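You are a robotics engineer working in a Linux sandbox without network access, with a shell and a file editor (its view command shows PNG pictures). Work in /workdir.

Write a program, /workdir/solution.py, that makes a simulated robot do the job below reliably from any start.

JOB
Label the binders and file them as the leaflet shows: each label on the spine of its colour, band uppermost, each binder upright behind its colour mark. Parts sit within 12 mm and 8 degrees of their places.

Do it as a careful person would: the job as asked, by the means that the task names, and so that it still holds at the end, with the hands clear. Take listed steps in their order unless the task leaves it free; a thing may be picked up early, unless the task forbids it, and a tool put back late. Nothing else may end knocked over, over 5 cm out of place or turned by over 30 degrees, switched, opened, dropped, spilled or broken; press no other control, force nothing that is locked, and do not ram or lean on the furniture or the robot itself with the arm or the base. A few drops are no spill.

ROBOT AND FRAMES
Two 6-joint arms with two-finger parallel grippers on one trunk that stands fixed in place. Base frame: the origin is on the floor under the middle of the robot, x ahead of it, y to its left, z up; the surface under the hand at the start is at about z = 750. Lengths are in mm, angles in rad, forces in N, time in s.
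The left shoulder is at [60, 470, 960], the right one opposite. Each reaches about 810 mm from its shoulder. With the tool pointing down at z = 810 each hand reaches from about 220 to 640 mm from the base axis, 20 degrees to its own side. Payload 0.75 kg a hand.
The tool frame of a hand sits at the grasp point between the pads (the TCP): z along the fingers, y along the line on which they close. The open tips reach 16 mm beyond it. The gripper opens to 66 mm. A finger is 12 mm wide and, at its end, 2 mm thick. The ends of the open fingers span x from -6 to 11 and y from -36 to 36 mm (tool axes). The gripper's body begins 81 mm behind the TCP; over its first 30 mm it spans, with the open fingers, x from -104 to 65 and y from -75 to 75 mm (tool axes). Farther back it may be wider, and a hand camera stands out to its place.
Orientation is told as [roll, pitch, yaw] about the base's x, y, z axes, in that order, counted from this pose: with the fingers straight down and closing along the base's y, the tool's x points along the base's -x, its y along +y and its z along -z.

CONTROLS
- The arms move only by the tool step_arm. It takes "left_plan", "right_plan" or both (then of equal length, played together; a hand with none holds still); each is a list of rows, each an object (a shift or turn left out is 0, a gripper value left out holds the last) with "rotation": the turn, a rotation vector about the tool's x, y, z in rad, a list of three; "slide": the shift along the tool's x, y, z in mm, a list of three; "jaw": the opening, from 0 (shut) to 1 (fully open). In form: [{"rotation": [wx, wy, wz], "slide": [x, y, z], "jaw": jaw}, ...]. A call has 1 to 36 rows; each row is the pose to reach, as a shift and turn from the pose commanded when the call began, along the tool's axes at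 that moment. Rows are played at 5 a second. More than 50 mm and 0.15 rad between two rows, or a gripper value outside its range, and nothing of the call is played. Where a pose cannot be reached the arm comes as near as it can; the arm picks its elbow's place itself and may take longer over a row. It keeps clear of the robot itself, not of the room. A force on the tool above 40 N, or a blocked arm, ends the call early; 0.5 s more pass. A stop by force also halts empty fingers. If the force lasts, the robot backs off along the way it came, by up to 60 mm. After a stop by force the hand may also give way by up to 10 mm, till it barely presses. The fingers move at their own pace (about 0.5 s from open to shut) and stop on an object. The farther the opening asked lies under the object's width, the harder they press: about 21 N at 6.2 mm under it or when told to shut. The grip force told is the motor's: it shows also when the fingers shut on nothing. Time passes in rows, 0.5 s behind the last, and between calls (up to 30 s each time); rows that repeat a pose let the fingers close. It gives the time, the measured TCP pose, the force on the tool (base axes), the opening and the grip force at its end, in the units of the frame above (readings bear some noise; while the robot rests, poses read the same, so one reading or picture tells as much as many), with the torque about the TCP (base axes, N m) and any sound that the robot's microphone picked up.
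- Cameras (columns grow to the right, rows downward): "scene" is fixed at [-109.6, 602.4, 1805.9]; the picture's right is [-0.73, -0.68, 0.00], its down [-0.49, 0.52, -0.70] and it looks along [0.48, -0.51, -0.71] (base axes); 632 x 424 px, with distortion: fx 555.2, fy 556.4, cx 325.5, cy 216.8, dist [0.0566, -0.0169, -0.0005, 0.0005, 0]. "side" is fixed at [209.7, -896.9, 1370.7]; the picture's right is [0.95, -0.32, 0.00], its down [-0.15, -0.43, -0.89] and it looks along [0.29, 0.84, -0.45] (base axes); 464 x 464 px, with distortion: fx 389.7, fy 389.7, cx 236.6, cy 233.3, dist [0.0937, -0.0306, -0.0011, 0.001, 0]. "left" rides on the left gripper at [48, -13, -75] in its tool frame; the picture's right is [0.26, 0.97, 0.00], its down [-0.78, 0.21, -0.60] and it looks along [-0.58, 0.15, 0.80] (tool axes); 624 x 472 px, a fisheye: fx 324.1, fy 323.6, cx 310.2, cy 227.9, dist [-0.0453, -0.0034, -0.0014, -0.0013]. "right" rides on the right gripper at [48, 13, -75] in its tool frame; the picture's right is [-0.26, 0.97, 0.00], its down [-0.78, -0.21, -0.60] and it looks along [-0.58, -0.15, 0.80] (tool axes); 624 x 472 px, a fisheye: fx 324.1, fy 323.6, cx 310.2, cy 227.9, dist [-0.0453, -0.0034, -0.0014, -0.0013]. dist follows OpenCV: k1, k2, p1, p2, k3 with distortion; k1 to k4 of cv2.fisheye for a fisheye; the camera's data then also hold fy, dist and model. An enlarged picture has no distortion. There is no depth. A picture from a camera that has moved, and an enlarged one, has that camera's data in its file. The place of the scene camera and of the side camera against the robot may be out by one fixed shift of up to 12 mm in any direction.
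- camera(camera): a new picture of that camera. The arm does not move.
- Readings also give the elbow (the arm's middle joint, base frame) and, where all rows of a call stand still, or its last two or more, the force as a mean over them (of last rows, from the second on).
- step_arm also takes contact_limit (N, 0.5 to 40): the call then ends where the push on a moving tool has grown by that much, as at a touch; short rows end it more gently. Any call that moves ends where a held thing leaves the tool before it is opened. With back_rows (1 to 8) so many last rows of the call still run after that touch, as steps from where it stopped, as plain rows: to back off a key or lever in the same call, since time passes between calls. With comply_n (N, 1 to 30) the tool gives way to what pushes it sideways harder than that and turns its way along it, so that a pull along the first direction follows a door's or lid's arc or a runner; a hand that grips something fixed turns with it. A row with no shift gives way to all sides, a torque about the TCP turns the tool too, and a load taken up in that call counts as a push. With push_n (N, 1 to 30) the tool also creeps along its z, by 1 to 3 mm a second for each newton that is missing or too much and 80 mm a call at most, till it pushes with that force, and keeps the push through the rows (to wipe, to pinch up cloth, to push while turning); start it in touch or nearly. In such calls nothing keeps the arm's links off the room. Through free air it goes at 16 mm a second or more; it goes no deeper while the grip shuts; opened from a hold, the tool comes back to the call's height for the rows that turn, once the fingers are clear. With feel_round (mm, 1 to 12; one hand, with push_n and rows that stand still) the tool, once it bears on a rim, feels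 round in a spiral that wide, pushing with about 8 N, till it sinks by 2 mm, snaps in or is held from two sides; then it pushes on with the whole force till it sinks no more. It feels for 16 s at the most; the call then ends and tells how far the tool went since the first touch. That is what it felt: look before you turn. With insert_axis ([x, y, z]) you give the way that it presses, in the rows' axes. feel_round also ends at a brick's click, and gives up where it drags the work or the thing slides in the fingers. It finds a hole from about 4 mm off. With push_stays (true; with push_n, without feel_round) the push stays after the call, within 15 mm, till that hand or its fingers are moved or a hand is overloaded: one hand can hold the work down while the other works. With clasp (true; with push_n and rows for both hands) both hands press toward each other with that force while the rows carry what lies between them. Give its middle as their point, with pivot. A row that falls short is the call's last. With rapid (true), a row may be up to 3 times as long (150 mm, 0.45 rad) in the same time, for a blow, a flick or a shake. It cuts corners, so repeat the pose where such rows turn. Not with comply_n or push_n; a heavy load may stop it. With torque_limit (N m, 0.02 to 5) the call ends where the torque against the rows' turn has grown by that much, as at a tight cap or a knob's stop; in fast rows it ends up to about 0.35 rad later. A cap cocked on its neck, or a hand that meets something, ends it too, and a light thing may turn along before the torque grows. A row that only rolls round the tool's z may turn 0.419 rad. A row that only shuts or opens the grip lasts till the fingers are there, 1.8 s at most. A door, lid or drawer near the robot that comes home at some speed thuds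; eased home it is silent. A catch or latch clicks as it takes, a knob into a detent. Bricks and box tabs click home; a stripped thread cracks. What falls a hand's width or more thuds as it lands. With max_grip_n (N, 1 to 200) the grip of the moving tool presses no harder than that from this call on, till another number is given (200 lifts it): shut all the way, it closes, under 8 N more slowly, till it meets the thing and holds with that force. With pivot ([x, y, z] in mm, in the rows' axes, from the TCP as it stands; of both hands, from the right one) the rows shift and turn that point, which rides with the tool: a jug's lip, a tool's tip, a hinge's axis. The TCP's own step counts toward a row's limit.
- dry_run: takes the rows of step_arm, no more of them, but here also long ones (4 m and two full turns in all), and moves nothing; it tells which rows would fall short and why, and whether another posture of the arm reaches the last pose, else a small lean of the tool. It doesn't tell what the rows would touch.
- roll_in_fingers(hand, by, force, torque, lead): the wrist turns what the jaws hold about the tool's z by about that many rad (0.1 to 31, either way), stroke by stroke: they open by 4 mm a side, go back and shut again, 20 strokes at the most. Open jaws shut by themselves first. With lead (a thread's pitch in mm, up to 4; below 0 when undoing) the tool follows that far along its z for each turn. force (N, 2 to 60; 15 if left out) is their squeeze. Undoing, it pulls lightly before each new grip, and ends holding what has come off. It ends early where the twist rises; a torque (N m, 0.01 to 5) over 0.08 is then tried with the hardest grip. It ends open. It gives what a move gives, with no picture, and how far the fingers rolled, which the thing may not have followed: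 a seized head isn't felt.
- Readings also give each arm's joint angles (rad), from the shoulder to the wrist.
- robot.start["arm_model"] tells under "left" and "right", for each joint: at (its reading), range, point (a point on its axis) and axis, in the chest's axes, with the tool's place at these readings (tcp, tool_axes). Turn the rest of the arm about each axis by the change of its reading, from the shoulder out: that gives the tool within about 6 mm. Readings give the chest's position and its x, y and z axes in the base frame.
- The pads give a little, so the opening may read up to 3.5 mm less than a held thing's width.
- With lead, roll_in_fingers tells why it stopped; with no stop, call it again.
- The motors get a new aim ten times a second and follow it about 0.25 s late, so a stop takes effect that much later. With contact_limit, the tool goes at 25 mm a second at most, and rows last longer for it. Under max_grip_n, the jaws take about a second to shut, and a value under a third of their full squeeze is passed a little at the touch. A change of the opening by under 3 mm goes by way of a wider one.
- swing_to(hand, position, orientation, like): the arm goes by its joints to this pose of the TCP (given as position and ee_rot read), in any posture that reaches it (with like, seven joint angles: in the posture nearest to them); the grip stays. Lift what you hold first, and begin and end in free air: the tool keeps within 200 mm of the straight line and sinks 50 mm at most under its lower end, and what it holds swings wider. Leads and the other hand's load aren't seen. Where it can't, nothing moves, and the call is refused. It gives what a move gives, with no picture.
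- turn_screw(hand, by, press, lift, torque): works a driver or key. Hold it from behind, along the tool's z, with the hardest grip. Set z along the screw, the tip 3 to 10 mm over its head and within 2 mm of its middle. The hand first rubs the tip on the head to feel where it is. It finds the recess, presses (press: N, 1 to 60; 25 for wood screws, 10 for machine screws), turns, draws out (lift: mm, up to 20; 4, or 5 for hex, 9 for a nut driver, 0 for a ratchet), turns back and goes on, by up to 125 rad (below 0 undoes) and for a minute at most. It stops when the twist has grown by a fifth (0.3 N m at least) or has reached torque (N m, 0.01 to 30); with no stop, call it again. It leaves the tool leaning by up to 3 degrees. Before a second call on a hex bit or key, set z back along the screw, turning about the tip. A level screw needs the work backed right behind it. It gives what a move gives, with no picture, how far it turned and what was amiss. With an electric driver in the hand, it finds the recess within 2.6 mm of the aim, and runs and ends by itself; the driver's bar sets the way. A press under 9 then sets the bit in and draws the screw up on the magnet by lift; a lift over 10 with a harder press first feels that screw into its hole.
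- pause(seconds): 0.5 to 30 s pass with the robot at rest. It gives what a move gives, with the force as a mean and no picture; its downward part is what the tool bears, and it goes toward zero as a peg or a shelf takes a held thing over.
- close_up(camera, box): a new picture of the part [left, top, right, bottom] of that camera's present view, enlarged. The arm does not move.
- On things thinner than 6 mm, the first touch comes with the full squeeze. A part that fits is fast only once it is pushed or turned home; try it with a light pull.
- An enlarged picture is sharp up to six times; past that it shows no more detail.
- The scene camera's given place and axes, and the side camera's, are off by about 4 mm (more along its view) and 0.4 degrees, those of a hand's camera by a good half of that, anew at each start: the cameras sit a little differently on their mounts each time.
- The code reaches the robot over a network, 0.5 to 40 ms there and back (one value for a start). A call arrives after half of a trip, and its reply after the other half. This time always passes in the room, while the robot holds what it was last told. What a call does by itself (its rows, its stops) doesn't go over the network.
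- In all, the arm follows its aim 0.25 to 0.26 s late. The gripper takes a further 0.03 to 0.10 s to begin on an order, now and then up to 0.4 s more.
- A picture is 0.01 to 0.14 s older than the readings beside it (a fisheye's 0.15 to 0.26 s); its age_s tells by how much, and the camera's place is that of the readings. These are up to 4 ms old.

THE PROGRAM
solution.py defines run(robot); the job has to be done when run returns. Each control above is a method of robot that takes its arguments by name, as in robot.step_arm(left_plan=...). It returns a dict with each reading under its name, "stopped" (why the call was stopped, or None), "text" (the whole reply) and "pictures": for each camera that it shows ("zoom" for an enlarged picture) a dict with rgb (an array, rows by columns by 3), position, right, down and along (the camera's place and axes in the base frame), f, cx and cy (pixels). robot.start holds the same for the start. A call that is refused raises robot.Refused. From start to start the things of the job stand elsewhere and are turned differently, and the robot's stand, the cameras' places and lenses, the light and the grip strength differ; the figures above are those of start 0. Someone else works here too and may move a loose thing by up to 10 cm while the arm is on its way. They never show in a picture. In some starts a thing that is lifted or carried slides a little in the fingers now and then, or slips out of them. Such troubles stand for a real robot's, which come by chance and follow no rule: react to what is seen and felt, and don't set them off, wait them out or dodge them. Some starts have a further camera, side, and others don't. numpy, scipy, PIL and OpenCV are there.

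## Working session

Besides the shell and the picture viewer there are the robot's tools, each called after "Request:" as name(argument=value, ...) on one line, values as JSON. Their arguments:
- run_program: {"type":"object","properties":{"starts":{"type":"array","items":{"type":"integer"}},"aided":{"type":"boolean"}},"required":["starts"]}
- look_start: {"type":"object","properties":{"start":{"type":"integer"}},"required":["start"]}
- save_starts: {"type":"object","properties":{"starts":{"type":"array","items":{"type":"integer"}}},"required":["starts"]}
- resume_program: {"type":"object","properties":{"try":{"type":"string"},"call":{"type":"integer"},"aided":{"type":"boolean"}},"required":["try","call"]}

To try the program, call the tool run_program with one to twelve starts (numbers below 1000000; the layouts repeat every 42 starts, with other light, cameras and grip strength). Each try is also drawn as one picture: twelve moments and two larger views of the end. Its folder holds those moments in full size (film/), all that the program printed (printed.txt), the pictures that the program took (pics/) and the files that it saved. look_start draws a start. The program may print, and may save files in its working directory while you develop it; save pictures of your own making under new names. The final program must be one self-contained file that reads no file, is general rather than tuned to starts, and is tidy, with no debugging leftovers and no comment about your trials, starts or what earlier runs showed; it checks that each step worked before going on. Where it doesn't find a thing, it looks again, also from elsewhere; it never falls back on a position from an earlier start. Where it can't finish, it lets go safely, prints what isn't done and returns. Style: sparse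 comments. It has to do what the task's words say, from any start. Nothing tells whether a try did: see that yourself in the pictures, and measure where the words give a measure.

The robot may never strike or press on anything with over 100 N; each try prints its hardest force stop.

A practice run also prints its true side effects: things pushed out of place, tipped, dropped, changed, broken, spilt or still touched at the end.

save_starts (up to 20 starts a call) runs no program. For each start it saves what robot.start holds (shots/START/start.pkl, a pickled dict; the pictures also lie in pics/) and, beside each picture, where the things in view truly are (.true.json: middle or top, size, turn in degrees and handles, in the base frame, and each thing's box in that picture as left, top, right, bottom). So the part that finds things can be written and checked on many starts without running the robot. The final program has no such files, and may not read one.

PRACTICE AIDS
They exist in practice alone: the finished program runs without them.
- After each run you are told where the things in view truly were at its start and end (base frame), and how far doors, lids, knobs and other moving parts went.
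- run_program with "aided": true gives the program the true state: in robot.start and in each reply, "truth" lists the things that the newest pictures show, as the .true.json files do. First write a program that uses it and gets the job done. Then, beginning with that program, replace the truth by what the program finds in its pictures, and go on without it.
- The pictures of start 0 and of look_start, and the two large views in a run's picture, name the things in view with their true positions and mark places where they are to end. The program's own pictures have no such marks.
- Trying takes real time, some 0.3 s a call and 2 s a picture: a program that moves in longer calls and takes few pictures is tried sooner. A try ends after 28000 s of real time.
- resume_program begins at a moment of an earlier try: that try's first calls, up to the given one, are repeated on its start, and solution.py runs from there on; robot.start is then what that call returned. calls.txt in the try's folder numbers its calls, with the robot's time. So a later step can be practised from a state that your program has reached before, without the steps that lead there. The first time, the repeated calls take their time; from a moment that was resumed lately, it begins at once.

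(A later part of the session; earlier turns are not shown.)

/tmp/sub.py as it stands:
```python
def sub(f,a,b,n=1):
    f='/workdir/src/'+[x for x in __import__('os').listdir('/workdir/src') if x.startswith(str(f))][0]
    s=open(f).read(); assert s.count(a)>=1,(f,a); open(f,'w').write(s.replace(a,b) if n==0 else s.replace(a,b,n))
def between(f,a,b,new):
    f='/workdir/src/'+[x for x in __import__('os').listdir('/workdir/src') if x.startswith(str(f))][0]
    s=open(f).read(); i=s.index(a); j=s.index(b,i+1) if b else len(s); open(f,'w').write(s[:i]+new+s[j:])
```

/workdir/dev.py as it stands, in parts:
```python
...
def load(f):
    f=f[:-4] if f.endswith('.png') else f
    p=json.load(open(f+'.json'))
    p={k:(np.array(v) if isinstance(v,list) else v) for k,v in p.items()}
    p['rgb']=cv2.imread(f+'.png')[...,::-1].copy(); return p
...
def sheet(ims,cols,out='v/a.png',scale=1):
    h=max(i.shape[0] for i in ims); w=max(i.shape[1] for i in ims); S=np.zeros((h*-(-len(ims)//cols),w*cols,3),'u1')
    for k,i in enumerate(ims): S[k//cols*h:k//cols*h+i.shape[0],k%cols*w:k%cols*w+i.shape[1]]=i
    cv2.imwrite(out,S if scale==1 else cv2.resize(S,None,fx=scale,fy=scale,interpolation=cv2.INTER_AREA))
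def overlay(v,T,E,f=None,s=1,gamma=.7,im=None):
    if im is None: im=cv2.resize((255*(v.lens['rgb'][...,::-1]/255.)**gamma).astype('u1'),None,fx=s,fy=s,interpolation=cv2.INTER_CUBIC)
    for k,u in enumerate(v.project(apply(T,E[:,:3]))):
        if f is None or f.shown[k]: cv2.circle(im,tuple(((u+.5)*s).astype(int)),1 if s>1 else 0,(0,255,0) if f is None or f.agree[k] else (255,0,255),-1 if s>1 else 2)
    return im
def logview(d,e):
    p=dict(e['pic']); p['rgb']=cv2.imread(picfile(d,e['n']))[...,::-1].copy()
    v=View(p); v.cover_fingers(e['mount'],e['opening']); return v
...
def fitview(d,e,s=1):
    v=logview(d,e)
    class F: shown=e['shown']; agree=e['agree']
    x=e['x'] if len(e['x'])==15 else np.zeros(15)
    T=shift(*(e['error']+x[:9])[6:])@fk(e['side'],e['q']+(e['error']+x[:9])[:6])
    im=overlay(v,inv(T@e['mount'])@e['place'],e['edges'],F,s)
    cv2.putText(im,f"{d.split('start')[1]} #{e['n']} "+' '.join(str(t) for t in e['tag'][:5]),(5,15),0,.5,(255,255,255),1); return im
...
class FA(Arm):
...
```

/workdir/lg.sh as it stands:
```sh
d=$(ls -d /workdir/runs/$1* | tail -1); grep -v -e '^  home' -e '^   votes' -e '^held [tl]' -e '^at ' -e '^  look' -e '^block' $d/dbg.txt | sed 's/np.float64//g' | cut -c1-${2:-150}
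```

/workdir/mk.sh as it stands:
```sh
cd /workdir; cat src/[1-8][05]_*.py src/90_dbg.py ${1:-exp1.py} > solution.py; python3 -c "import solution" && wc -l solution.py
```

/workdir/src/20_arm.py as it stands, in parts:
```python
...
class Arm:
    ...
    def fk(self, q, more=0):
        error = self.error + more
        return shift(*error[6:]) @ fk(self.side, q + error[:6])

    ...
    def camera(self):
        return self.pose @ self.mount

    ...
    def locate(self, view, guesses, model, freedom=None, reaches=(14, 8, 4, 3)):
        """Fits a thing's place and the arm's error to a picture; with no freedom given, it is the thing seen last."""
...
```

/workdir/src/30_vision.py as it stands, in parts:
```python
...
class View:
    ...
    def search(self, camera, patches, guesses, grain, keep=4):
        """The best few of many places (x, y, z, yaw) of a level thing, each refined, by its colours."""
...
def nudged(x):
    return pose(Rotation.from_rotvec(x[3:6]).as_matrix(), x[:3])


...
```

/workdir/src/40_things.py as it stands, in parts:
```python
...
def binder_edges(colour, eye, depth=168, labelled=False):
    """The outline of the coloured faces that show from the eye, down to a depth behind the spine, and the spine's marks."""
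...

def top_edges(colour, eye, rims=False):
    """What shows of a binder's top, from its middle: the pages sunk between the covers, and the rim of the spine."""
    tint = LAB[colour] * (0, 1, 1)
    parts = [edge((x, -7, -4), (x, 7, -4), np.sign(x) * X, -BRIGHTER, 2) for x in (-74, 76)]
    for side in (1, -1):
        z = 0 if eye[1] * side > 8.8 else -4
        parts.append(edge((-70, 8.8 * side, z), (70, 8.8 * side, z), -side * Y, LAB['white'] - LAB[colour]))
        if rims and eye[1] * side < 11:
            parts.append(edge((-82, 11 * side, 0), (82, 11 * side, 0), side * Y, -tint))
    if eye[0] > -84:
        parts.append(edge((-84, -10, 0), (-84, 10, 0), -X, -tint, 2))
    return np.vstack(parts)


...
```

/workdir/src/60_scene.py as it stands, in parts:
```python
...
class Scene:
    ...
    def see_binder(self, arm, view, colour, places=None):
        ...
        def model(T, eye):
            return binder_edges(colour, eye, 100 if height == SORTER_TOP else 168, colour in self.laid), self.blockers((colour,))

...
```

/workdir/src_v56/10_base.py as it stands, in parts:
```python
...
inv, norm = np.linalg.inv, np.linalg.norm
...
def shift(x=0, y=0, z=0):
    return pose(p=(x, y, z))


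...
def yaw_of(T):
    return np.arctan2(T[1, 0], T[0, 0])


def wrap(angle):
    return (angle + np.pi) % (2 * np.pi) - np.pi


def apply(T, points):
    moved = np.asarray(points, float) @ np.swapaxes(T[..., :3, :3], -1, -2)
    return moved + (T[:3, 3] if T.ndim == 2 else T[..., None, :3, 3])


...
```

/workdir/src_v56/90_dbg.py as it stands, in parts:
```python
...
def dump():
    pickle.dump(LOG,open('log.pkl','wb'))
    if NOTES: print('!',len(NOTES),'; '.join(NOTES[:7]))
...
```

Request:
run_program(starts=[64,66,68,69,71], aided=true)

```text
start 64: the program ran to its end; ended at 983 s after 757 calls; force stops 0; side effects: none; picture: runs/058_start64/film.png
truly, at the start (base frame, mm): binder holder middle [560.0, -331.0, 845.0], turned -114.0 degrees; red binder middle [439.0, 363.0, 842.0], turned -81.0 degrees; red spine label middle [521.0, 107.0, 810.0], turned -126.0 degrees; blue binder middle [418.0, 493.0, 842.0], turned -81.0 degrees; blue spine label middle [458.0, 19.0, 810.0], turned -126.0 degrees; yellow binder middle [452.0, 276.0, 842.0], turned -81.0 degrees; yellow spine label middle [542.0, 136.0, 810.0], turned -126.0 degrees; green binder middle [425.0, 450.0, 842.0], turned -81.0 degrees; green spine label middle [437.0, -10.0, 810.0], turned -126.0 degrees; purple binder middle [446.0, 319.0, 842.0], turned -81.0 degrees; purple spine label middle [500.0, 78.0, 810.0], turned -126.0 degrees; orange binder middle [432.0, 406.0, 842.0], turned -81.0 degrees; orange spine label middle [479.0, 48.0, 810.0], turned -126.0 degrees; label block middle [510.0, 48.0, 780.0], turned -126.0 degrees; slotted sorter middle [435.0, 384.0, 775.0], turned -81.0 degrees
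truly, at the end (base frame, mm): binder holder middle [561.0, -332.0, 845.0], turned -114.0 degrees; red binder middle [601.0, -250.0, 867.0], turned -114.0 degrees; red spine label middle [524.0, -217.0, 904.0], turned -114.0 degrees; blue binder middle [585.0, -283.0, 867.0], turned -114.0 degrees; blue spine label middle [507.0, -250.0, 903.0], turned -114.0 degrees; yellow binder middle [572.0, -317.0, 867.0], turned -114.0 degrees; yellow spine label middle [495.0, -283.0, 905.0], turned -114.0 degrees; green binder middle [554.0, -351.0, 867.0], turned -114.0 degrees; green spine label middle [478.0, -316.0, 905.0], turned -114.0 degrees; purple binder middle [543.0, -383.0, 867.0], turned -114.0 degrees; purple spine label middle [466.0, -348.0, 906.0], turned -114.0 degrees; orange binder middle [526.0, -414.0, 867.0], turned -114.0 degrees; orange spine label middle [448.0, -381.0, 907.0], turned -114.0 degrees; slotted sorter middle [435.0, 385.0, 775.0], turned -81.0 degrees
truly, parts that move: clip box lid turns from 0 (shut) to 150 (open) degrees: -0 at the start, -0 to -0 on the way, -0 at the end
filed 6

start 66: the program ran to its end; ended at 932 s after 737 calls; force stops 0; side effects: none; picture: runs/058_start66/film.png
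truly, at the start (base frame, mm): binder holder middle [525.0, -432.0, 845.0], turned -80.0 degrees; red binder middle [504.0, 212.0, 842.0], turned -96.0 degrees; red spine label middle [384.0, -1.0, 810.0], turned -98.0 degrees; blue binder middle [517.0, 344.0, 842.0], turned -96.0 degrees; blue spine label middle [368.0, -108.0, 810.0], turned -98.0 degrees; yellow binder middle [496.0, 125.0, 842.0], turned -96.0 degrees; yellow spine label middle [389.0, 35.0, 810.0], turned -98.0 degrees; green binder middle [513.0, 300.0, 842.0], turned -96.0 degrees; green spine label middle [363.0, -143.0, 810.0], turned -98.0 degrees; purple binder middle [500.0, 169.0, 842.0], turned -96.0 degrees; purple spine label middle [379.0, -36.0, 810.0], turned -98.0 degrees; orange binder middle [509.0, 256.0, 842.0], turned -96.0 degrees; orange spine label middle [374.0, -72.0, 810.0], turned -98.0 degrees; thumb cap middle [450.0, 740.0, 758.0], turned -90.0 degrees; label block middle [401.0, -58.0, 780.0], turned -98.0 degrees; lower shell middle [460.0, 553.0, 760.0], turned -90.0 degrees
truly, at the end (base frame, mm): binder holder middle [525.0, -432.0, 845.0], turned -80.0 degrees; red binder middle [514.0, -340.0, 867.0], turned -80.0 degrees; red spine label middle [431.0, -354.0, 905.0], turned -80.0 degrees; blue binder middle [519.0, -380.0, 867.0], turned -80.0 degrees; blue spine label middle [436.0, -395.0, 905.0], turned -80.0 degrees; yellow binder middle [527.0, -414.0, 867.0], turned -80.0 degrees; yellow spine label middle [444.0, -430.0, 903.0], turned -80.0 degrees; green binder middle [528.0, -453.0, 867.0], turned -80.0 degrees; green spine label middle [445.0, -466.0, 904.0], turned -80.0 degrees; purple binder middle [532.0, -488.0, 867.0], turned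 -80.0 degrees; purple spine label middle [449.0, -502.0, 905.0], turned -80.0 degrees; orange binder middle [540.0, -524.0, 867.0], turned -79.0 degrees; orange spine label middle [458.0, -540.0, 906.0], turned -79.0 degrees
truly, parts that move: clip box lid turns from 0 (shut) to 150 (open) degrees: -0 at the start, -0 to -0 on the way, -0 at the end
filed 6

start 68: the program ran to its end; ended at 945 s after 774 calls; force stops 0; side effects: none; picture: runs/058_start68/film.png
truly, at the start (base frame, mm): binder holder middle [576.0, -353.0, 845.0], turned -154.0 degrees; red binder middle [505.0, 310.0, 842.0], turned -112.0 degrees; red spine label middle [444.0, -23.0, 810.0], turned -57.0 degrees; blue binder middle [555.0, 432.0, 842.0], turned -112.0 degrees; blue spine label middle [502.0, -114.0, 810.0], turned -57.0 degrees; yellow binder middle [471.0, 229.0, 842.0], turned -112.0 degrees; yellow spine label middle [424.0, 7.0, 810.0], turned -57.0 degrees; green binder middle [539.0, 392.0, 842.0], turned -112.0 degrees; green spine label middle [522.0, -144.0, 810.0], turned -57.0 degrees; purple binder middle [488.0, 270.0, 842.0], turned -112.0 degrees; purple spine label middle [463.0, -54.0, 810.0], turned -57.0 degrees; orange binder middle [522.0, 351.0, 842.0], turned -112.0 degrees; orange spine label middle [483.0, -84.0, 810.0], turned -57.0 degrees; label block middle [494.0, -55.0, 780.0], turned -57.0 degrees; slotted sorter middle [513.0, 331.0, 775.0], turned -112.0 degrees
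truly, at the end (base frame, mm): binder holder middle [554.0, -369.0, 845.0], turned -154.0 degrees; red binder middle [638.0, -329.0, 867.0], turned -154.0 degrees; red spine label middle [601.0, -253.0, 906.0], turned -154.0 degrees; blue binder middle [603.0, -349.0, 867.0], turned -155.0 degrees; blue spine label middle [567.0, -272.0, 907.0], turned -155.0 degrees; yellow binder middle [573.0, -366.0, 867.0], turned -155.0 degrees; yellow spine label middle [538.0, -289.0, 904.0], turned -155.0 degrees; green binder middle [541.0, -381.0, 867.0], turned -154.0 degrees; green spine label middle [504.0, -305.0, 904.0], turned -154.0 degrees; purple binder middle [511.0, -395.0, 867.0], turned -154.0 degrees; purple spine label middle [475.0, -319.0, 903.0], turned -154.0 degrees; orange binder middle [475.0, -412.0, 867.0], turned -154.0 degrees; orange spine label middle [439.0, -337.0, 906.0], turned -154.0 degrees
filed 6

start 69: the program ran to its end; ended at 1007 s after 744 calls; force stops 0; side effects: none; picture: runs/058_start69/film.png
truly, at the start (base frame, mm): binder holder middle [494.0, -303.0, 845.0], turned -68.0 degrees; red binder middle [491.0, 279.0, 842.0], turned -71.0 degrees; red spine label middle [405.0, 43.0, 810.0], turned -91.0 degrees; blue binder middle [448.0, 404.0, 842.0], turned -71.0 degrees; blue spine label middle [404.0, -65.0, 810.0], turned -91.0 degrees; yellow binder middle [519.0, 196.0, 842.0], turned -71.0 degrees; yellow spine label middle [406.0, 79.0, 810.0], turned -91.0 degrees; green binder middle [462.0, 362.0, 842.0], turned -71.0 degrees; green spine label middle [403.0, -101.0, 810.0], turned -91.0 degrees; purple binder middle [505.0, 237.0, 842.0], turned -71.0 degrees; purple spine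 label middle [405.0, 7.0, 810.0], turned -91.0 degrees; orange binder middle [476.0, 320.0, 842.0], turned -71.0 degrees; orange spine label middle [404.0, -29.0, 810.0], turned -91.0 degrees; thumb cap middle [450.0, 790.0, 758.0], turned -90.0 degrees; lower shell middle [460.0, 603.0, 760.0], turned -90.0 degrees; label block middle [430.0, -12.0, 780.0], turned -91.0 degrees
truly, at the end (base frame, mm): binder holder middle [498.0, -300.0, 845.0], turned -69.0 degrees; red binder middle [468.0, -214.0, 867.0], turned -68.0 degrees; red spine label middle [390.0, -245.0, 905.0], turned -68.0 degrees; blue binder middle [480.0, -252.0, 867.0], turned -68.0 degrees; blue spine label middle [402.0, -284.0, 905.0], turned -68.0 degrees; yellow binder middle [495.0, -286.0, 867.0], turned -68.0 degrees; yellow spine label middle [417.0, -319.0, 905.0], turned -68.0 degrees; green binder middle [506.0, -319.0, 867.0], turned -69.0 degrees; green spine label middle [428.0, -350.0, 906.0], turned -69.0 degrees; purple binder middle [523.0, -352.0, 867.0], turned -68.0 degrees; purple spine label middle [444.0, -383.0, 906.0], turned -68.0 degrees; orange binder middle [533.0, -382.0, 867.0], turned -69.0 degrees; orange spine label middle [455.0, -413.0, 905.0], turned -69.0 degrees
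filed 6
! 1 570 blue binder is not where it was

start 71: the program ran to its end; ended at 978 s after 741 calls; force stops 0; side effects: none; picture: runs/058_start71/film.png
truly, at the start (base frame, mm): binder holder middle [527.0, -385.0, 845.0], turned -49.0 degrees; red binder middle [465.0, 201.0, 842.0], turned -113.0 degrees; red spine label middle [503.0, -30.0, 810.0], turned -109.0 degrees; blue binder middle [517.0, 322.0, 842.0], turned -113.0 degrees; blue spine label middle [468.0, -133.0, 810.0], turned -109.0 degrees; yellow binder middle [431.0, 120.0, 842.0], turned -113.0 degrees; yellow spine label middle [515.0, 4.0, 810.0], turned -109.0 degrees; green binder middle [500.0, 282.0, 842.0], turned -113.0 degrees; green spine label middle [456.0, -167.0, 810.0], turned -109.0 degrees; purple binder middle [448.0, 160.0, 842.0], turned -113.0 degrees; purple spine label middle [491.0, -64.0, 810.0], turned -109.0 degrees; orange binder middle [482.0, 241.0, 842.0], turned -113.0 degrees; orange spine label middle [480.0, -99.0, 810.0], turned -109.0 degrees; slotted sorter middle [474.0, 221.0, 775.0], turned -113.0 degrees; label block middle [510.0, -90.0, 780.0], turned -109.0 degrees
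truly, at the end (base frame, mm): binder holder middle [528.0, -384.0, 845.0], turned -50.0 degrees; red binder middle [471.0, -313.0, 867.0], turned -50.0 degrees; red spine label middle [407.0, -368.0, 906.0], turned -50.0 degrees; blue binder middle [494.0, -343.0, 867.0], turned -50.0 degrees; blue spine label middle [429.0, -397.0, 905.0], turned -50.0 degrees; yellow binder middle [521.0, -369.0, 867.0], turned -50.0 degrees; yellow spine label middle [458.0, -424.0, 904.0], turned -50.0 degrees; green binder middle [543.0, -394.0, 867.0], turned -49.0 degrees; green spine label middle [479.0, -450.0, 906.0], turned -49.0 degrees; purple binder middle [567.0, -423.0, 867.0], turned -49.0 degrees; purple spine label middle [502.0, -477.0, 902.0], turned -49.0 degrees; orange binder middle [588.0, -453.0, 867.0], turned -49.0 degrees; orange spine label middle [524.0, -508.0, 904.0], turned -49.0 degrees
filed 6
```

```bash
cd /workdir; grep -B8 -A10 '!!!!!' runs/058_start69/dbg.txt | sed 's/np.float64//g' | cut -c1-150; grep -h -e '^label' runs/058*/dbg.txt | awk '{print $3,$4,$5,$6,$7,$8}' | tr '\n' ';' | cut -c1-2500
```

```text
pressed r 760.4 [ 297.  -120.1  935.4] e [4.2 1.1 2.1] 1.6 F [ 2.   0.9 16.5] o 0.0 24.7   
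binder blue 4 92 1.0 0 36 0 | err [-2.5 -0.6] -0.1 #567
label blue 56 1.0 [-0.7  0.1] -0.1  #567
   true ('blue spine label', [290.0, -94.0, 918.0], -168.0, 0) ('blue binder', [282.0, -57.0, 834.0], -168.0, 90) 
stand [ 260. -208.  972.] 60.0 
binder blue 4 50 0.45 0 17 0 | err [-3.5 -0.8] -0.1 #570
binder blue 10 50 0.45 0 17 0 | err [-4.5 -0.9] 0.0 #570
binder blue 21 10 0.08 4 6 0 | err [  22.4 -109.8] 5.4 #570
!!!!! the blue binder is not where it was step>stand_upright>carry>grip_binder call 570 
   at l 720.2 [ 330.9  429.5 1169.1]  F [ 5.2 -1.5  4.1] o 44.5 0.1   
   at r 768.4 [ 296.3 -203.5  917.3]  F [0.8 0.9 3.2] o 39.7 0.0   
binder blue 21 62 0.63 0 57 0 | err [69.8 76.2] 81.8 #573
   search -48.0 -47.0 -47.0 -47.0 -46.0 -46.0 -46.0 -45.0 
anyhow blue 208 0.81 0 [274.6 -55.7 833.9] [ -0.  -0. 100.]  #573
   votes [-12.  24.  -7.  -8.] 
anyhow blue 133 0.84 0 [279.8 -59.2 834. ] [ -0.  -0. 100.]  #576
   votes [-32.  42. -21. -24.] 
found blue [279.8 -59.2 834. ] [  0.   0. 100.] [ 42. -32. -24. -21.] 
   true ('blue binder', [282.0, -57.0, 834.0], -168.0, 90) 
56 1.0 [-1. -0.9] 0.5 #77;56 1.0 [-0.9 -1. ] 0.4;56 1.0 [-1.1 -0.4] 0.4 #198;56 1.0 [-1.8 -0.6] 0.2 #216;56 1.0 [-0.9 -0.4] 0.6 #319;56 1.0 [-0.2 -0.5] 0.7 #340;56 1.0 [1.4 0.6] 0.2 #437;56 1.0 [1.3 0.6] 0.1 #459;56 1.0 [ 2.8 -0.2] -0.2;52 0.93 [ 3.1 -0.2] -0.1;56 1.0 [ 2.1 -0.9] -0.3;56 1.0 [ 1.8 -0.9] -0.3;56 1.0 [ 0.9 -0.4] -0.2;56 1.0 [ 0.7 -0.4] -0.3;56 1.0 [-0.4 0.6] -0.4 #193;56 1.0 [-0.8 0.5] -0.4 #211;56 1.0 [-2. 0.6] -0.5 #306;56 1.0 [-2.3 0.5] -0.6 #326;56 1.0 [-1.6 -0.6] 0.4 #426;56 1.0 [-1.3 -0.9] 0.4 #446;56 1.0 [-0.7 -0.2] -0.1 #547;56 1.0 [-1. -0.2] -0.2 #568;56 1.0 [-0.8 -0.2] -0.4 #664;56 1.0 [-0.9 -0.2] -0.4 #683;56 1.0 [ 0.2 -0.4] -0.8;56 1.0 [ 0.2 -0.3] -1.0;56 1.0 [ 1.7 -0.2] -0.4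;56 1.0 [ 1.5 -0.2] -0.5;56 1.0 [-2.1 0.4] -1.0 #332;56 1.0 [-2.4 0.4] -1.0 #351;56 1.0 [-2.1 -0.3] -0.5 #465;56 1.0 [-2.1 -0.3] -0.5 #485;56 1.0 [-3.3 0.5] -0.4 #582;56 1.0 [-3. 0.4] -0.4 #601;56 1.0 [ 0. -0.2] 0.1;56 1.0 [ 0.2 -0.3] 0.3;56 1.0 [-0.2 -0.1] -0.3 #88;56 1.0 [-0.4 -0.1] -0.3 #105;56 1.0 [-0.2 0.1] -0.3 #206;56 1.0 [-0. 0.1] -0.5 #224;56 1.0 [0. 0.3] 0.0 #321;56 1.0 [-0.1 0.3] -0.0 #338;56 1.0 [-1.7 -0.8] 0.2 #432;56 1.0 [-1.6 -0.9] 0.2 #453;56 1.0 [-0.6 0.1] -0.2 #549;56 1.0 [-0.7 0.1] -0.1 #567;56 1.0 [-0. -0.3] 0.3 #670;51 0.91 [ 0.2 -0.3] 0.3;56 1.0 [-1.2 -0.1] -0.3 #80;56 1.0 [-1.2 -0.1] -0.3 #99;56 1.0 [-4. 0.8] -0.6 #201;56 1.0 [-3.8 0.6] -0.5 #220;56 1.0 [-0.1 -0.3] -0.4 #314;56 1.0 [-0. -0.3] -0.3 #333;56 1.0 [-0.9 -0.4] 0.2 #433;56 1.0 [-0.8 -0.6] 0.3 #452;56 1.0 [-0.8 0.6] -0.5 #547;56 1.0 [-1.6 0.6] -0.7 #566;56 1.0 [ 1.4 -0.4] 0.5;56 1.0 [ 1.7 -0.5] 0.4;
```

View /workdir/runs/058_start69/film.png

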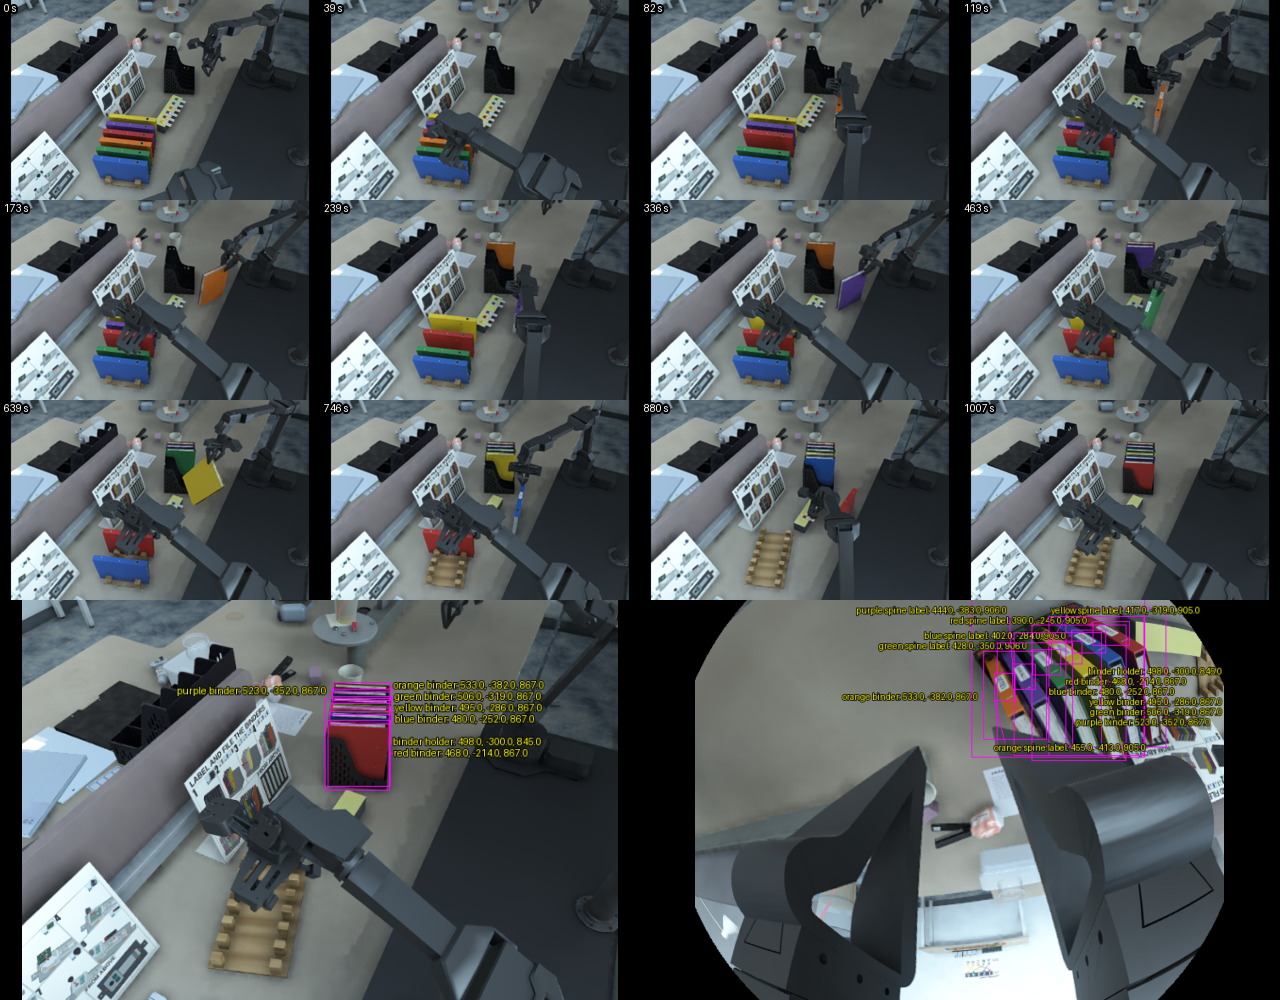

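```bash
cd /workdir; cat > /tmp/tip.py <<'E'
import sys,os; os.chdir('/workdir')
exec(open('dev.py').read())
E=[]
for d in sorted(glob.glob('runs/05[4-9]_*')+glob.glob('runs/06*')):
    seen=set()
    if not os.path.exists(d+'/log.pkl'): continue
    for e in pickle.load(open(d+'/log.pkl','rb')):
        if e['tag'][0]=='binder' and e['n'] not in seen:
            seen.add(e['n']); eye=apply(inv(e['place']),FA(e).camera[:3,3])
            if eye[0]>111 and eye[0]<300 and abs(eye[1])<40 and e['tag'][2]<=10: E.append((d,e))
pickle.dump(E,open('/tmp/tipviews.pkl','wb'))
N=[(d,e) for d,e in E if d>='runs/058']
print(len(E),sorted(round(float(e['tag'][4]),2) for d,e in N))
N.sort(key=lambda p:p[1]['tag'][4])
sheet([fitview(d,e)[:330,150:500] for d,e in N[:8]],4,scale=1.3)
E
python3 /tmp/tip.py
```

```text
126 [0.45, 0.57, 0.57, 0.59, 0.6, 0.61, 0.65, 0.72, 0.73, 0.73, 0.74, 0.75, 0.76, 0.78, 0.79, 0.79, 0.79, 0.8, 0.8, 0.85, 0.86, 0.86, 0.87, 0.88, 0.89, 0.92, 0.93, 0.97, 0.97, 0.97, 0.98]
```

View /workdir/v/a.png

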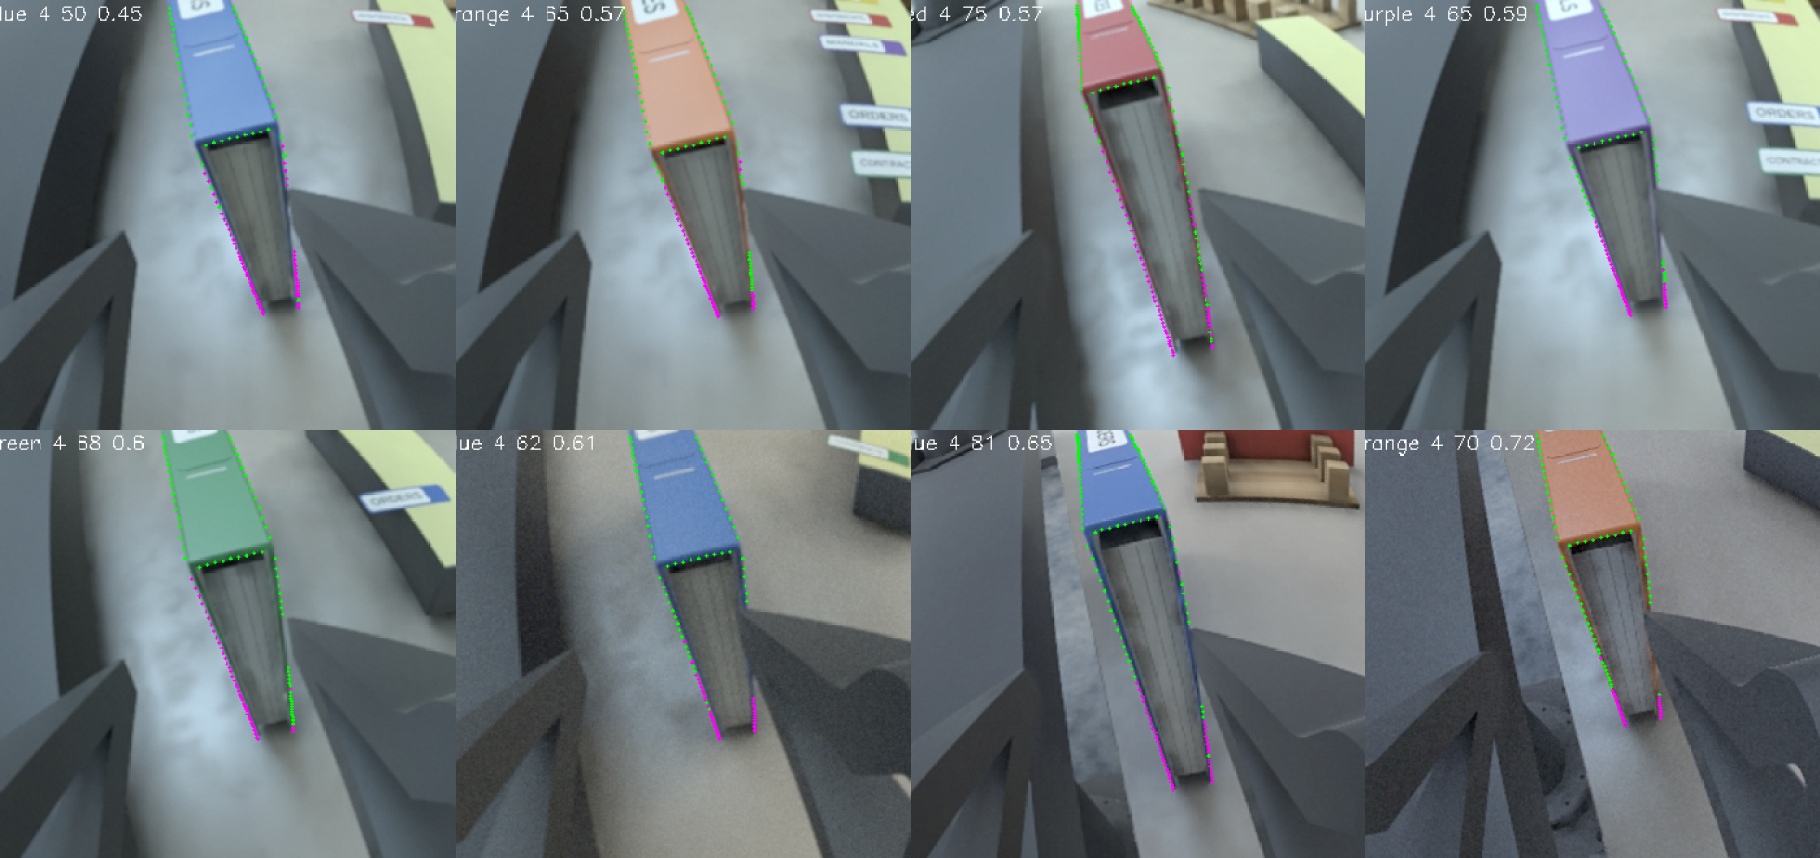

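```bash
cd /workdir; cat > /tmp/tip2.py <<'E'
import sys,os; os.chdir('/workdir')
exec(open('dev.py').read())
E=pickle.load(open('/tmp/tipviews.pkl','rb')); R=[]
for d,e in E:
    v=logview(d,e); A=FA(e); T=e['place']@inv(nudged(e['x'][9:])); db=e['tag'][2]; r=[]
    for lim in (-999,-50,-20):
        ed=e['edges'].astype(float); ed[(ed[:,2]<lim)&(np.abs(ed[:,7])>.99),9:12]=0
        f=A.locate(v,[T],lambda T,eye:(ed,()),(db,db,0.7,0.03,0.004,db/250))
        t=e['true'].get(e['name']); 
        r.append([f.share,*(inv(e['place'])@f.place)[:2,3],np.degrees(wrap(yaw_of(f.place)-np.radians(t['yaw']+90))) if t else 0])
    R.append(r)
R=np.array(R); np.set_printoptions(precision=2)
print(np.percentile(R[:,:,0],[0,3,10,25,50],axis=0).T)
for k in (1,2,3): print(np.percentile(np.abs(R[:,:,k]),[50,90,98],axis=0).T)
E
python3 /tmp/tip2.py
```

```text
[[0.45 0.57 0.61 0.73 0.82]
 [0.38 0.66 0.84 0.93 0.98]
 [0.47 0.66 0.82 0.94 0.99]]
[[0.1  0.56 1.22]
 [0.2  0.85 1.37]
 [0.28 0.86 2.11]]
[[0.04 0.18 0.45]
 [0.07 0.23 0.44]
 [0.1  0.24 0.81]]
[[0.33 0.92 1.94]
 [0.34 0.96 1.95]
 [0.33 0.96 1.86]]
```

```bash
cd /workdir; python3 - <<'E'
exec(open('/tmp/sub.py').read())
sub(40,"def top_edges(","""def spine_up_edges(colour, eye, depth, labelled):
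    \"\"\"Seen end on, the covers' thin rims lose their colour in the shade below the spine.\"\"\"
    edges = binder_edges(colour, eye, depth, labelled)
    edges[(edges[:, 2] < -50) & (np.abs(edges[:, 7]) == 1), 9:12] = 0
    return edges


def top_edges(""")
sub(60,"            return binder_edges(colour, eye, 100 if","            return spine_up_edges(colour, eye, 100 if")
E
cat >> /tmp/tip2.py <<'E'
o=np.argsort(R[:,1,0])[:4]; ims=[]
for k in o:
    d,e=E[k]; v=logview(d,e); A=FA(e); T=e['place']@inv(nudged(e['x'][9:])); db=e['tag'][2]
    ed=e['edges'].astype(float); ed[(ed[:,2]<-50)&(np.abs(ed[:,7])>.99),9:12]=0
    f=A.locate(v,[T],lambda T,eye:(ed,()),(db,db,0.7,0.03,0.004,db/250)); print(d,e['n'],R[k,:,0])
    f2=A.locate(v,[T@shift(x,y) for x in (0,-11,11) for y in (0,-9,9,-18,18)],lambda T,eye:(ed,()),(10,10,0.7,0.03,0.004,.04)); print(f2.share)
    ims.append(overlay(v,inv(A.fk(A.q,f.x[:9])@A.mount)@f.place,f.edges,f)[:330,150:500])
sheet(ims,4,scale=1.2)
E
python3 /tmp/tip2.py | tail -8; bash mk.sh
```

```text
runs/056_start63 423 [0.49 0.38 0.49]
0.7435897435897436
runs/056_start63 449 [0.57 0.49 0.49]
0.7
runs/056_start63 420 [0.57 0.51 0.47]
0.58
runs/054_start53 93 [0.65 0.64 0.65]
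0.6565656565656566
2549 solution.py
```

```bash
cd /workdir; cat > /tmp/stat.py <<'E'
import re,glob,sys,numpy as np
S={}
for d in [d for p in sys.argv[1:] for d in sorted(glob.glob(f'runs/{p}_*'))]:
    last=None
    for l in open(d+'/dbg.txt'):
        w=l.split()
        if not w: continue
        n=re.search(r'#(\d+)',l); n=n and n.group(1)
        try:
            if w[0] in('binder','upright'): k,c,s=w[0],int(w[3]),float(w[4])
            elif w[0]=='block': k,c,s='block',int(w[2]),float(w[3])
            elif w[0]=='holder' and w[1]!='glimpse': k,c,s='holder',int(w[3]),float(w[4])
            elif w[0]=='holder': k,c,s='glimpse',int(w[2]),float(w[3])
            elif w[0]=='held': k,c,s='held '+w[1],int(w[2]),float(w[3])
            elif w[0]=='label': k,c,s='label',int(w[2]),float(w[3])
            elif w[0]=='filed': k,c,s='filed',int(w[2]),int(w[2])/max(1,int(w[3])); n=str(len(S.get('filed',{})))
            else: continue
        except Exception: continue
        key=(d[5:],n,w[1] if k=='binder' else '')
        D=S.setdefault(k,{})
        if key not in D or c*s>D[key][0]*D[key][1]: D[key]=(c,s)
for k,D in S.items():
    A=np.array(list(D.values())); print(k,len(A),'count',np.percentile(A[:,0],[0,2,10,50]).round(),'share',np.percentile(A[:,1],[0,2,10,50]).round(2))
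    print('    ',[(a[0][4:],a[1],*v) for a,v in sorted(D.items(),key=lambda p:p[1][1])[:5]])
E
python3 /tmp/stat.py 058 | sed 's/start//g'
```

```text
block 52 count [ 81.  84. 103. 228.] share [0.84 0.84 0.85 0.9 ]
     [('66', '526', 111, 0.84), ('69', '186', 224, 0.84), ('71', '411', 154, 0.84), ('64', '416', 167, 0.85), ('66', '56', 165, 0.85)]
holder 44 count [108. 130. 154. 330.] share [0.63 0.66 0.7  0.78]
     [('69', '608', 267, 0.63), ('68', '755', 314, 0.66), ('69', '258', 157, 0.66), ('64', '733', 168, 0.69), ('66', '243', 160, 0.7)]
binder 215 count [38. 39. 43. 93.] share [0.45 0.64 0.78 0.97]
     [('69', '570', 50, 0.45), ('69', '227', 65, 0.59), ('64', '219', 63, 0.62), ('69', '573', 62, 0.63), ('69', '46', 114, 0.64)]
held label 32 count [34. 35. 36. 42.] share [1. 1. 1. 1.]
     [('64', '66', 39, 1.0), ('64', '187', 38, 1.0), ('64', '308', 45, 1.0), ('64', '427', 36, 1.0), ('64', '547', 36, 1.0)]
label 60 count [51. 53. 56. 56.] share [0.91 0.94 1.   1.  ]
     [('69', '689', 51, 0.91), ('64', '576', 52, 0.93), ('64', '77', 56, 1.0), ('64', '97', 56, 1.0), ('64', '198', 56, 1.0)]
upright 61 count [ 92. 103. 108. 173.] share [0.59 0.64 0.72 0.88]
     [('71', '586', 173, 0.59), ('71', '240', 178, 0.64), ('69', '596', 189, 0.65), ('71', '471', 193, 0.69), ('66', '117', 205, 0.7)]
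held top 60 count [83. 85. 87. 91.] share [0.9  0.91 0.93 0.98]
     [('68', '154', 94, 0.9), ('64', '496', 83, 0.91), ('64', '253', 87, 0.92), ('64', '736', 85, 0.92), ('68', '151', 96, 0.92)]
glimpse 58 count [ 0.  8. 24. 82.] share [0.   0.48 0.61 0.72]
     [('69', '743', 0, 0.0), ('69', '611', 42, 0.47), ('64', '253', 66, 0.56), ('69', '488', 65, 0.59), ('64', '376', 31, 0.61)]
filed 30 count [101. 104. 109. 124.] share [0.7  0.72 0.75 0.91]
     [('64', '3', 101, 0.696551724137931), ('66', '8', 111, 0.7302631578947368), ('66', '9', 108, 0.75), ('69', '20', 112, 0.7516778523489933), ('71', '28', 120, 0.7643312101910829)]
```

Request:
run_program(starts=[72,73,74,75,76], aided=true)

```text
start 72: the program ran to its end; ended at 1001 s after 756 calls; force stops 0; side effects: none; picture: runs/059_start72/film.png
truly, at the start (base frame, mm): binder holder middle [511.0, -449.0, 845.0], turned 35.0 degrees; red binder middle [475.0, 221.0, 842.0], turned -78.0 degrees; red spine label middle [533.0, -20.0, 810.0], turned -122.0 degrees; blue binder middle [448.0, 350.0, 842.0], turned -78.0 degrees; blue spine label middle [476.0, -112.0, 810.0], turned -122.0 degrees; yellow binder middle [493.0, 135.0, 842.0], turned -78.0 degrees; yellow spine label middle [552.0, 11.0, 810.0], turned -122.0 degrees; green binder middle [457.0, 307.0, 842.0], turned -78.0 degrees; green spine label middle [457.0, -142.0, 810.0], turned -122.0 degrees; purple binder middle [484.0, 178.0, 842.0], turned -78.0 degrees; purple spine label middle [514.0, -50.0, 810.0], turned -122.0 degrees; orange binder middle [466.0, 264.0, 842.0], turned -78.0 degrees; orange spine label middle [495.0, -81.0, 810.0], turned -122.0 degrees; label block middle [526.0, -79.0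, 780.0], turned -122.0 degrees; slotted sorter middle [470.0, 243.0, 775.0], turned -78.0 degrees; leaflet middle [691.0, -39.0, 889.0], turned -89.0 degrees
truly, at the end (base frame, mm): binder holder middle [511.0, -449.0, 845.0], turned 35.0 degrees; red binder middle [439.0, -501.0, 867.0], turned 35.0 degrees; red spine label middle [485.0, -571.0, 902.0], turned 35.0 degrees; blue binder middle [466.0, -481.0, 867.0], turned 37.0 degrees; blue spine label middle [516.0, -549.0, 905.0], turned 37.0 degrees; yellow binder middle [494.0, -455.0, 867.0], turned 36.0 degrees; yellow spine label middle [544.0, -523.0, 901.0], turned 36.0 degrees; green binder middle [528.0, -436.0, 867.0], turned 36.0 degrees; green spine label middle [577.0, -504.0, 905.0], turned 36.0 degrees; purple binder middle [557.0, -419.0, 867.0], turned 38.0 degrees; purple spine label middle [610.0, -484.0, 902.0], turned 38.0 degrees; orange binder middle [590.0, -396.0, 867.0], turned 35.0 degrees; orange spine label middle [639.0, -465.0, 905.0], turned 35.0 degrees; lower shell middle [460.0, 554.0, 760.0], turned -90.0 degrees
truly, parts that move: clip box lid turns from 0 (shut) to 150 (open) degrees: -0 at the start, -0 to -0 on the way, -0 at the end
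filed 6

start 73: the program ran to its end; ended at 1094 s after 801 calls; force stops 0; side effects: none; picture: runs/059_start73/film.png
truly, at the start (base frame, mm): binder holder middle [557.0, -367.0, 845.0], turned -1.0 degrees; red binder middle [528.0, 205.0, 842.0], turned -93.0 degrees; red spine label middle [524.0, -2.0, 810.0], turned -102.0 degrees; blue binder middle [534.0, 337.0, 842.0], turned -93.0 degrees; blue spine label middle [502.0, -107.0, 810.0], turned -102.0 degrees; yellow binder middle [524.0, 117.0, 842.0], turned -93.0 degrees; yellow spine label middle [532.0, 34.0, 810.0], turned -102.0 degrees; green binder middle [532.0, 293.0, 842.0], turned -93.0 degrees; green spine label middle [495.0, -143.0, 810.0], turned -102.0 degrees; purple binder middle [526.0, 161.0, 842.0], turned -93.0 degrees; purple spine label middle [517.0, -37.0, 810.0], turned -102.0 degrees; orange binder middle [530.0, 249.0, 842.0], turned -93.0 degrees; orange spine label middle [509.0, -72.0, 810.0], turned -102.0 degrees; thumb cap middle [450.0, 740.0, 758.0], turned -90.0 degrees; lower shell middle [460.0, 554.0, 760.0], turned -90.0 degrees; label block middle [538.0, -60.0, 780.0], turned -102.0 degrees
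truly, at the end (base frame, mm): binder holder middle [496.0, -403.0, 845.0], turned -2.0 degrees; red binder middle [408.0, -400.0, 867.0], turned -2.0 degrees; red spine label middle [407.0, -485.0, 904.0], turned -2.0 degrees; blue binder middle [444.0, -398.0, 867.0], turned -1.0 degrees; blue spine label middle [442.0, -482.0, 906.0], turned -2.0 degrees; yellow binder middle [481.0, -403.0, 867.0], turned -1.0 degrees; yellow spine label middle [478.0, -487.0, 905.0], turned -1.0 degrees; green binder middle [514.0, -403.0, 867.0], turned -1.0 degrees; green spine label middle [513.0, -487.0, 905.0], turned -1.0 degrees; purple binder middle [552.0, -400.0, 867.0], turned -1.0 degrees; purple spine label middle [549.0, -484.0, 906.0], turned -1.0 degrees; orange binder middle [590.0, -403.0, 867.0], turned 0.0 degrees; orange spine label middle [589.0, -487.0, 904.0], turned 0.0 degrees
truly, parts that move: clip box lid turns from 0 (shut) to 150 (open) degrees: -0 at the start, -0 to -0 on the way, -0 at the end
filed 6
! 3 35 holder is not where it was; 161 thing is in the way of the right han; 164 right arm does not reach there

start 74: the program ran to its end; ended at 899 s after 724 calls; force stops 0; side effects: none; picture: runs/059_start74/film.png
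truly, at the start (base frame, mm): binder holder middle [593.0, -371.0, 845.0], turned -160.0 degrees; red binder middle [486.0, 236.0, 842.0], turned -102.0 degrees; red spine label middle [464.0, -50.0, 810.0], turned -74.0 degrees; blue binder middle [513.0, 365.0, 842.0], turned -102.0 degrees; blue spine label middle [493.0, -154.0, 810.0], turned -74.0 degrees; yellow binder middle [469.0, 150.0, 842.0], turned -102.0 degrees; yellow spine label middle [454.0, -15.0, 810.0], turned -74.0 degrees; green binder middle [504.0, 322.0, 842.0], turned -102.0 degrees; green spine label middle [503.0, -189.0, 810.0], turned -74.0 degrees; purple binder middle [477.0, 193.0, 842.0], turned -102.0 degrees; purple spine label middle [474.0, -85.0, 810.0], turned -74.0 degrees; orange binder middle [495.0, 279.0, 842.0], turned -102.0 degrees; orange spine label middle [483.0, -119.0, 810.0], turned -74.0 degrees; thumb cap middle [450.0, 740.0, 758.0], turned -90.0 degrees; lower shell middle [460.0, 554.0, 760.0], turned -90.0 degrees; label block middle [503.0, -95.0, 780.0], turned -74.0 degrees
truly, at the end (base frame, mm): binder holder middle [578.0, -398.0, 845.0], turned -163.0 degrees; red binder middle [667.0, -371.0, 867.0], turned -163.0 degrees; red spine label middle [643.0, -290.0, 906.0], turned -163.0 degrees; blue binder middle [631.0, -387.0, 867.0], turned -164.0 degrees; blue spine label middle [607.0, -306.0, 905.0], turned -164.0 degrees; yellow binder middle [597.0, -393.0, 867.0], turned -164.0 degrees; yellow spine label middle [573.0, -312.0, 904.0], turned -164.0 degrees; green binder middle [560.0, -403.0, 867.0], turned -164.0 degrees; green spine label middle [537.0, -322.0, 904.0], turned -164.0 degrees; purple binder middle [523.0, -414.0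, 867.0], turned -164.0 degrees; purple spine label middle [501.0, -333.0, 905.0], turned -164.0 degrees; orange binder middle [490.0, -430.0, 867.0], turned -163.0 degrees; orange spine label middle [466.0, -350.0, 905.0], turned -163.0 degrees
filed 6

start 75: the program ran to its end; ended at 919 s after 728 calls; force stops 0; side effects: none; picture: runs/059_start75/film.png
truly, at the start (base frame, mm): binder holder middle [602.0, -410.0, 845.0], turned -121.0 degrees; red binder middle [487.0, 256.0, 842.0], turned -101.0 degrees; red spine label middle [503.0, 42.0, 810.0], turned -126.0 degrees; blue binder middle [513.0, 386.0, 842.0], turned -101.0 degrees; blue spine label middle [439.0, -46.0, 810.0], turned -126.0 degrees; yellow binder middle [470.0, 170.0, 842.0], turned -101.0 degrees; yellow spine label middle [524.0, 71.0, 810.0], turned -126.0 degrees; green binder middle [504.0, 343.0, 842.0], turned -101.0 degrees; green spine label middle [418.0, -75.0, 810.0], turned -126.0 degrees; purple binder middle [478.0, 213.0, 842.0], turned -101.0 degrees; purple spine label middle [482.0, 13.0, 810.0], turned -126.0 degrees; orange binder middle [496.0, 299.0, 842.0], turned -101.0 degrees; orange spine label middle [461.0, -17.0, 810.0], turned -126.0 degrees; label block middle [492.0, -17.0, 780.0], turned -126.0 degrees; slotted sorter middle [491.0, 278.0, 775.0], turned -101.0 degrees; leaflet middle [689.0, -43.0, 889.0], turned -87.0 degrees
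truly, at the end (base frame, mm): binder holder middle [603.0, -411.0, 845.0], turned -121.0 degrees; red binder middle [649.0, -330.0, 867.0], turned -121.0 degrees; red spine label middle [576.0, -288.0, 906.0], turned -121.0 degrees; blue binder middle [633.0, -364.0, 867.0], turned -121.0 degrees; blue spine label middle [561.0, -320.0, 906.0], turned -121.0 degrees; yellow binder middle [612.0, -395.0, 867.0], turned -121.0 degrees; yellow spine label middle [539.0, -353.0, 906.0], turned -121.0 degrees; green binder middle [596.0, -429.0, 867.0], turned -121.0 degrees; green spine label middle [523.0, -386.0, 904.0], turned -121.0 degrees; purple binder middle [580.0, -458.0, 867.0], turned -121.0 degrees; purple spine label middle [508.0, -415.0, 904.0], turned -121.0 degrees; orange binder middle [560.0, -492.0, 867.0], turned -120.0 degrees; orange spine label middle [488.0, -449.0, 903.0], turned -120.0 degrees; lower shell middle [460.0, 553.0, 760.0], turned -90.0 degrees
truly, parts that move: clip box lid turns from 0 (shut) to 150 (open) degrees: -0 at the start, -0 to -0 on the way, -0 at the end
filed 6

start 76: the program ran to its end; ended at 933 s after 739 calls; force stops 0; side effects: none; picture: runs/059_start76/film.png
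truly, at the start (base frame, mm): binder holder middle [565.0, -316.0, 845.0], turned -124.0 degrees; red binder middle [523.0, 371.0, 842.0], turned -82.0 degrees; red spine label middle [538.0, 141.0, 810.0], turned -127.0 degrees; blue binder middle [504.0, 502.0, 842.0], turned -82.0 degrees; blue spine label middle [473.0, 55.0, 810.0], turned -127.0 degrees; yellow binder middle [535.0, 284.0, 842.0], turned -82.0 degrees; yellow spine label middle [560.0, 170.0, 810.0], turned -127.0 degrees; green binder middle [510.0, 458.0, 842.0], turned -82.0 degrees; green spine label middle [452.0, 26.0, 810.0], turned -127.0 degrees; purple binder middle [529.0, 327.0, 842.0], turned -82.0 degrees; purple spine label middle [517.0, 112.0, 810.0], turned -127.0 degrees; orange binder middle [517.0, 415.0, 842.0], turned -82.0 degrees; orange spine label middle [495.0, 83.0, 810.0], turned -127.0 degrees; label block middle [526.0, 83.0, 780.0], turned -127.0 degrees; slotted sorter middle [520.0, 393.0, 775.0], turned -82.0 degrees; leaflet middle [698.0, 43.0, 889.0], turned -90.0 degrees
truly, at the end (base frame, mm): binder holder middle [565.0, -316.0, 845.0], turned -124.0 degrees; red binder middle [619.0, -240.0, 867.0], turned -125.0 degrees; red spine label middle [549.0, -192.0, 906.0], turned -125.0 degrees; blue binder middle [599.0, -274.0, 867.0], turned -125.0 degrees; blue spine label middle [529.0, -227.0, 904.0], turned -125.0 degrees; yellow binder middle [578.0, -305.0, 867.0], turned -124.0 degrees; yellow spine label middle [508.0, -257.0, 903.0], turned -124.0 degrees; green binder middle [559.0, -334.0, 867.0], turned -124.0 degrees; green spine label middle [489.0, -286.0, 904.0], turned -124.0 degrees; purple binder middle [537.0, -363.0,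 867.0], turned -125.0 degrees; purple spine label middle [468.0, -315.0, 905.0], turned -125.0 degrees; orange binder middle [516.0, -393.0, 867.0], turned -124.0 degrees; orange spine label middle [446.0, -346.0, 904.0], turned -124.0 degrees; slotted sorter middle [520.0, 393.0, 775.0], turned -82.0 degrees
truly, parts that move: clip box lid turns from 0 (shut) to 150 (open) degrees: -0 at the start, -0 to -0 on the way, -0 at the end
filed 6
! 2 18 label block is not to be seen; 36 label block is not to be seen
```

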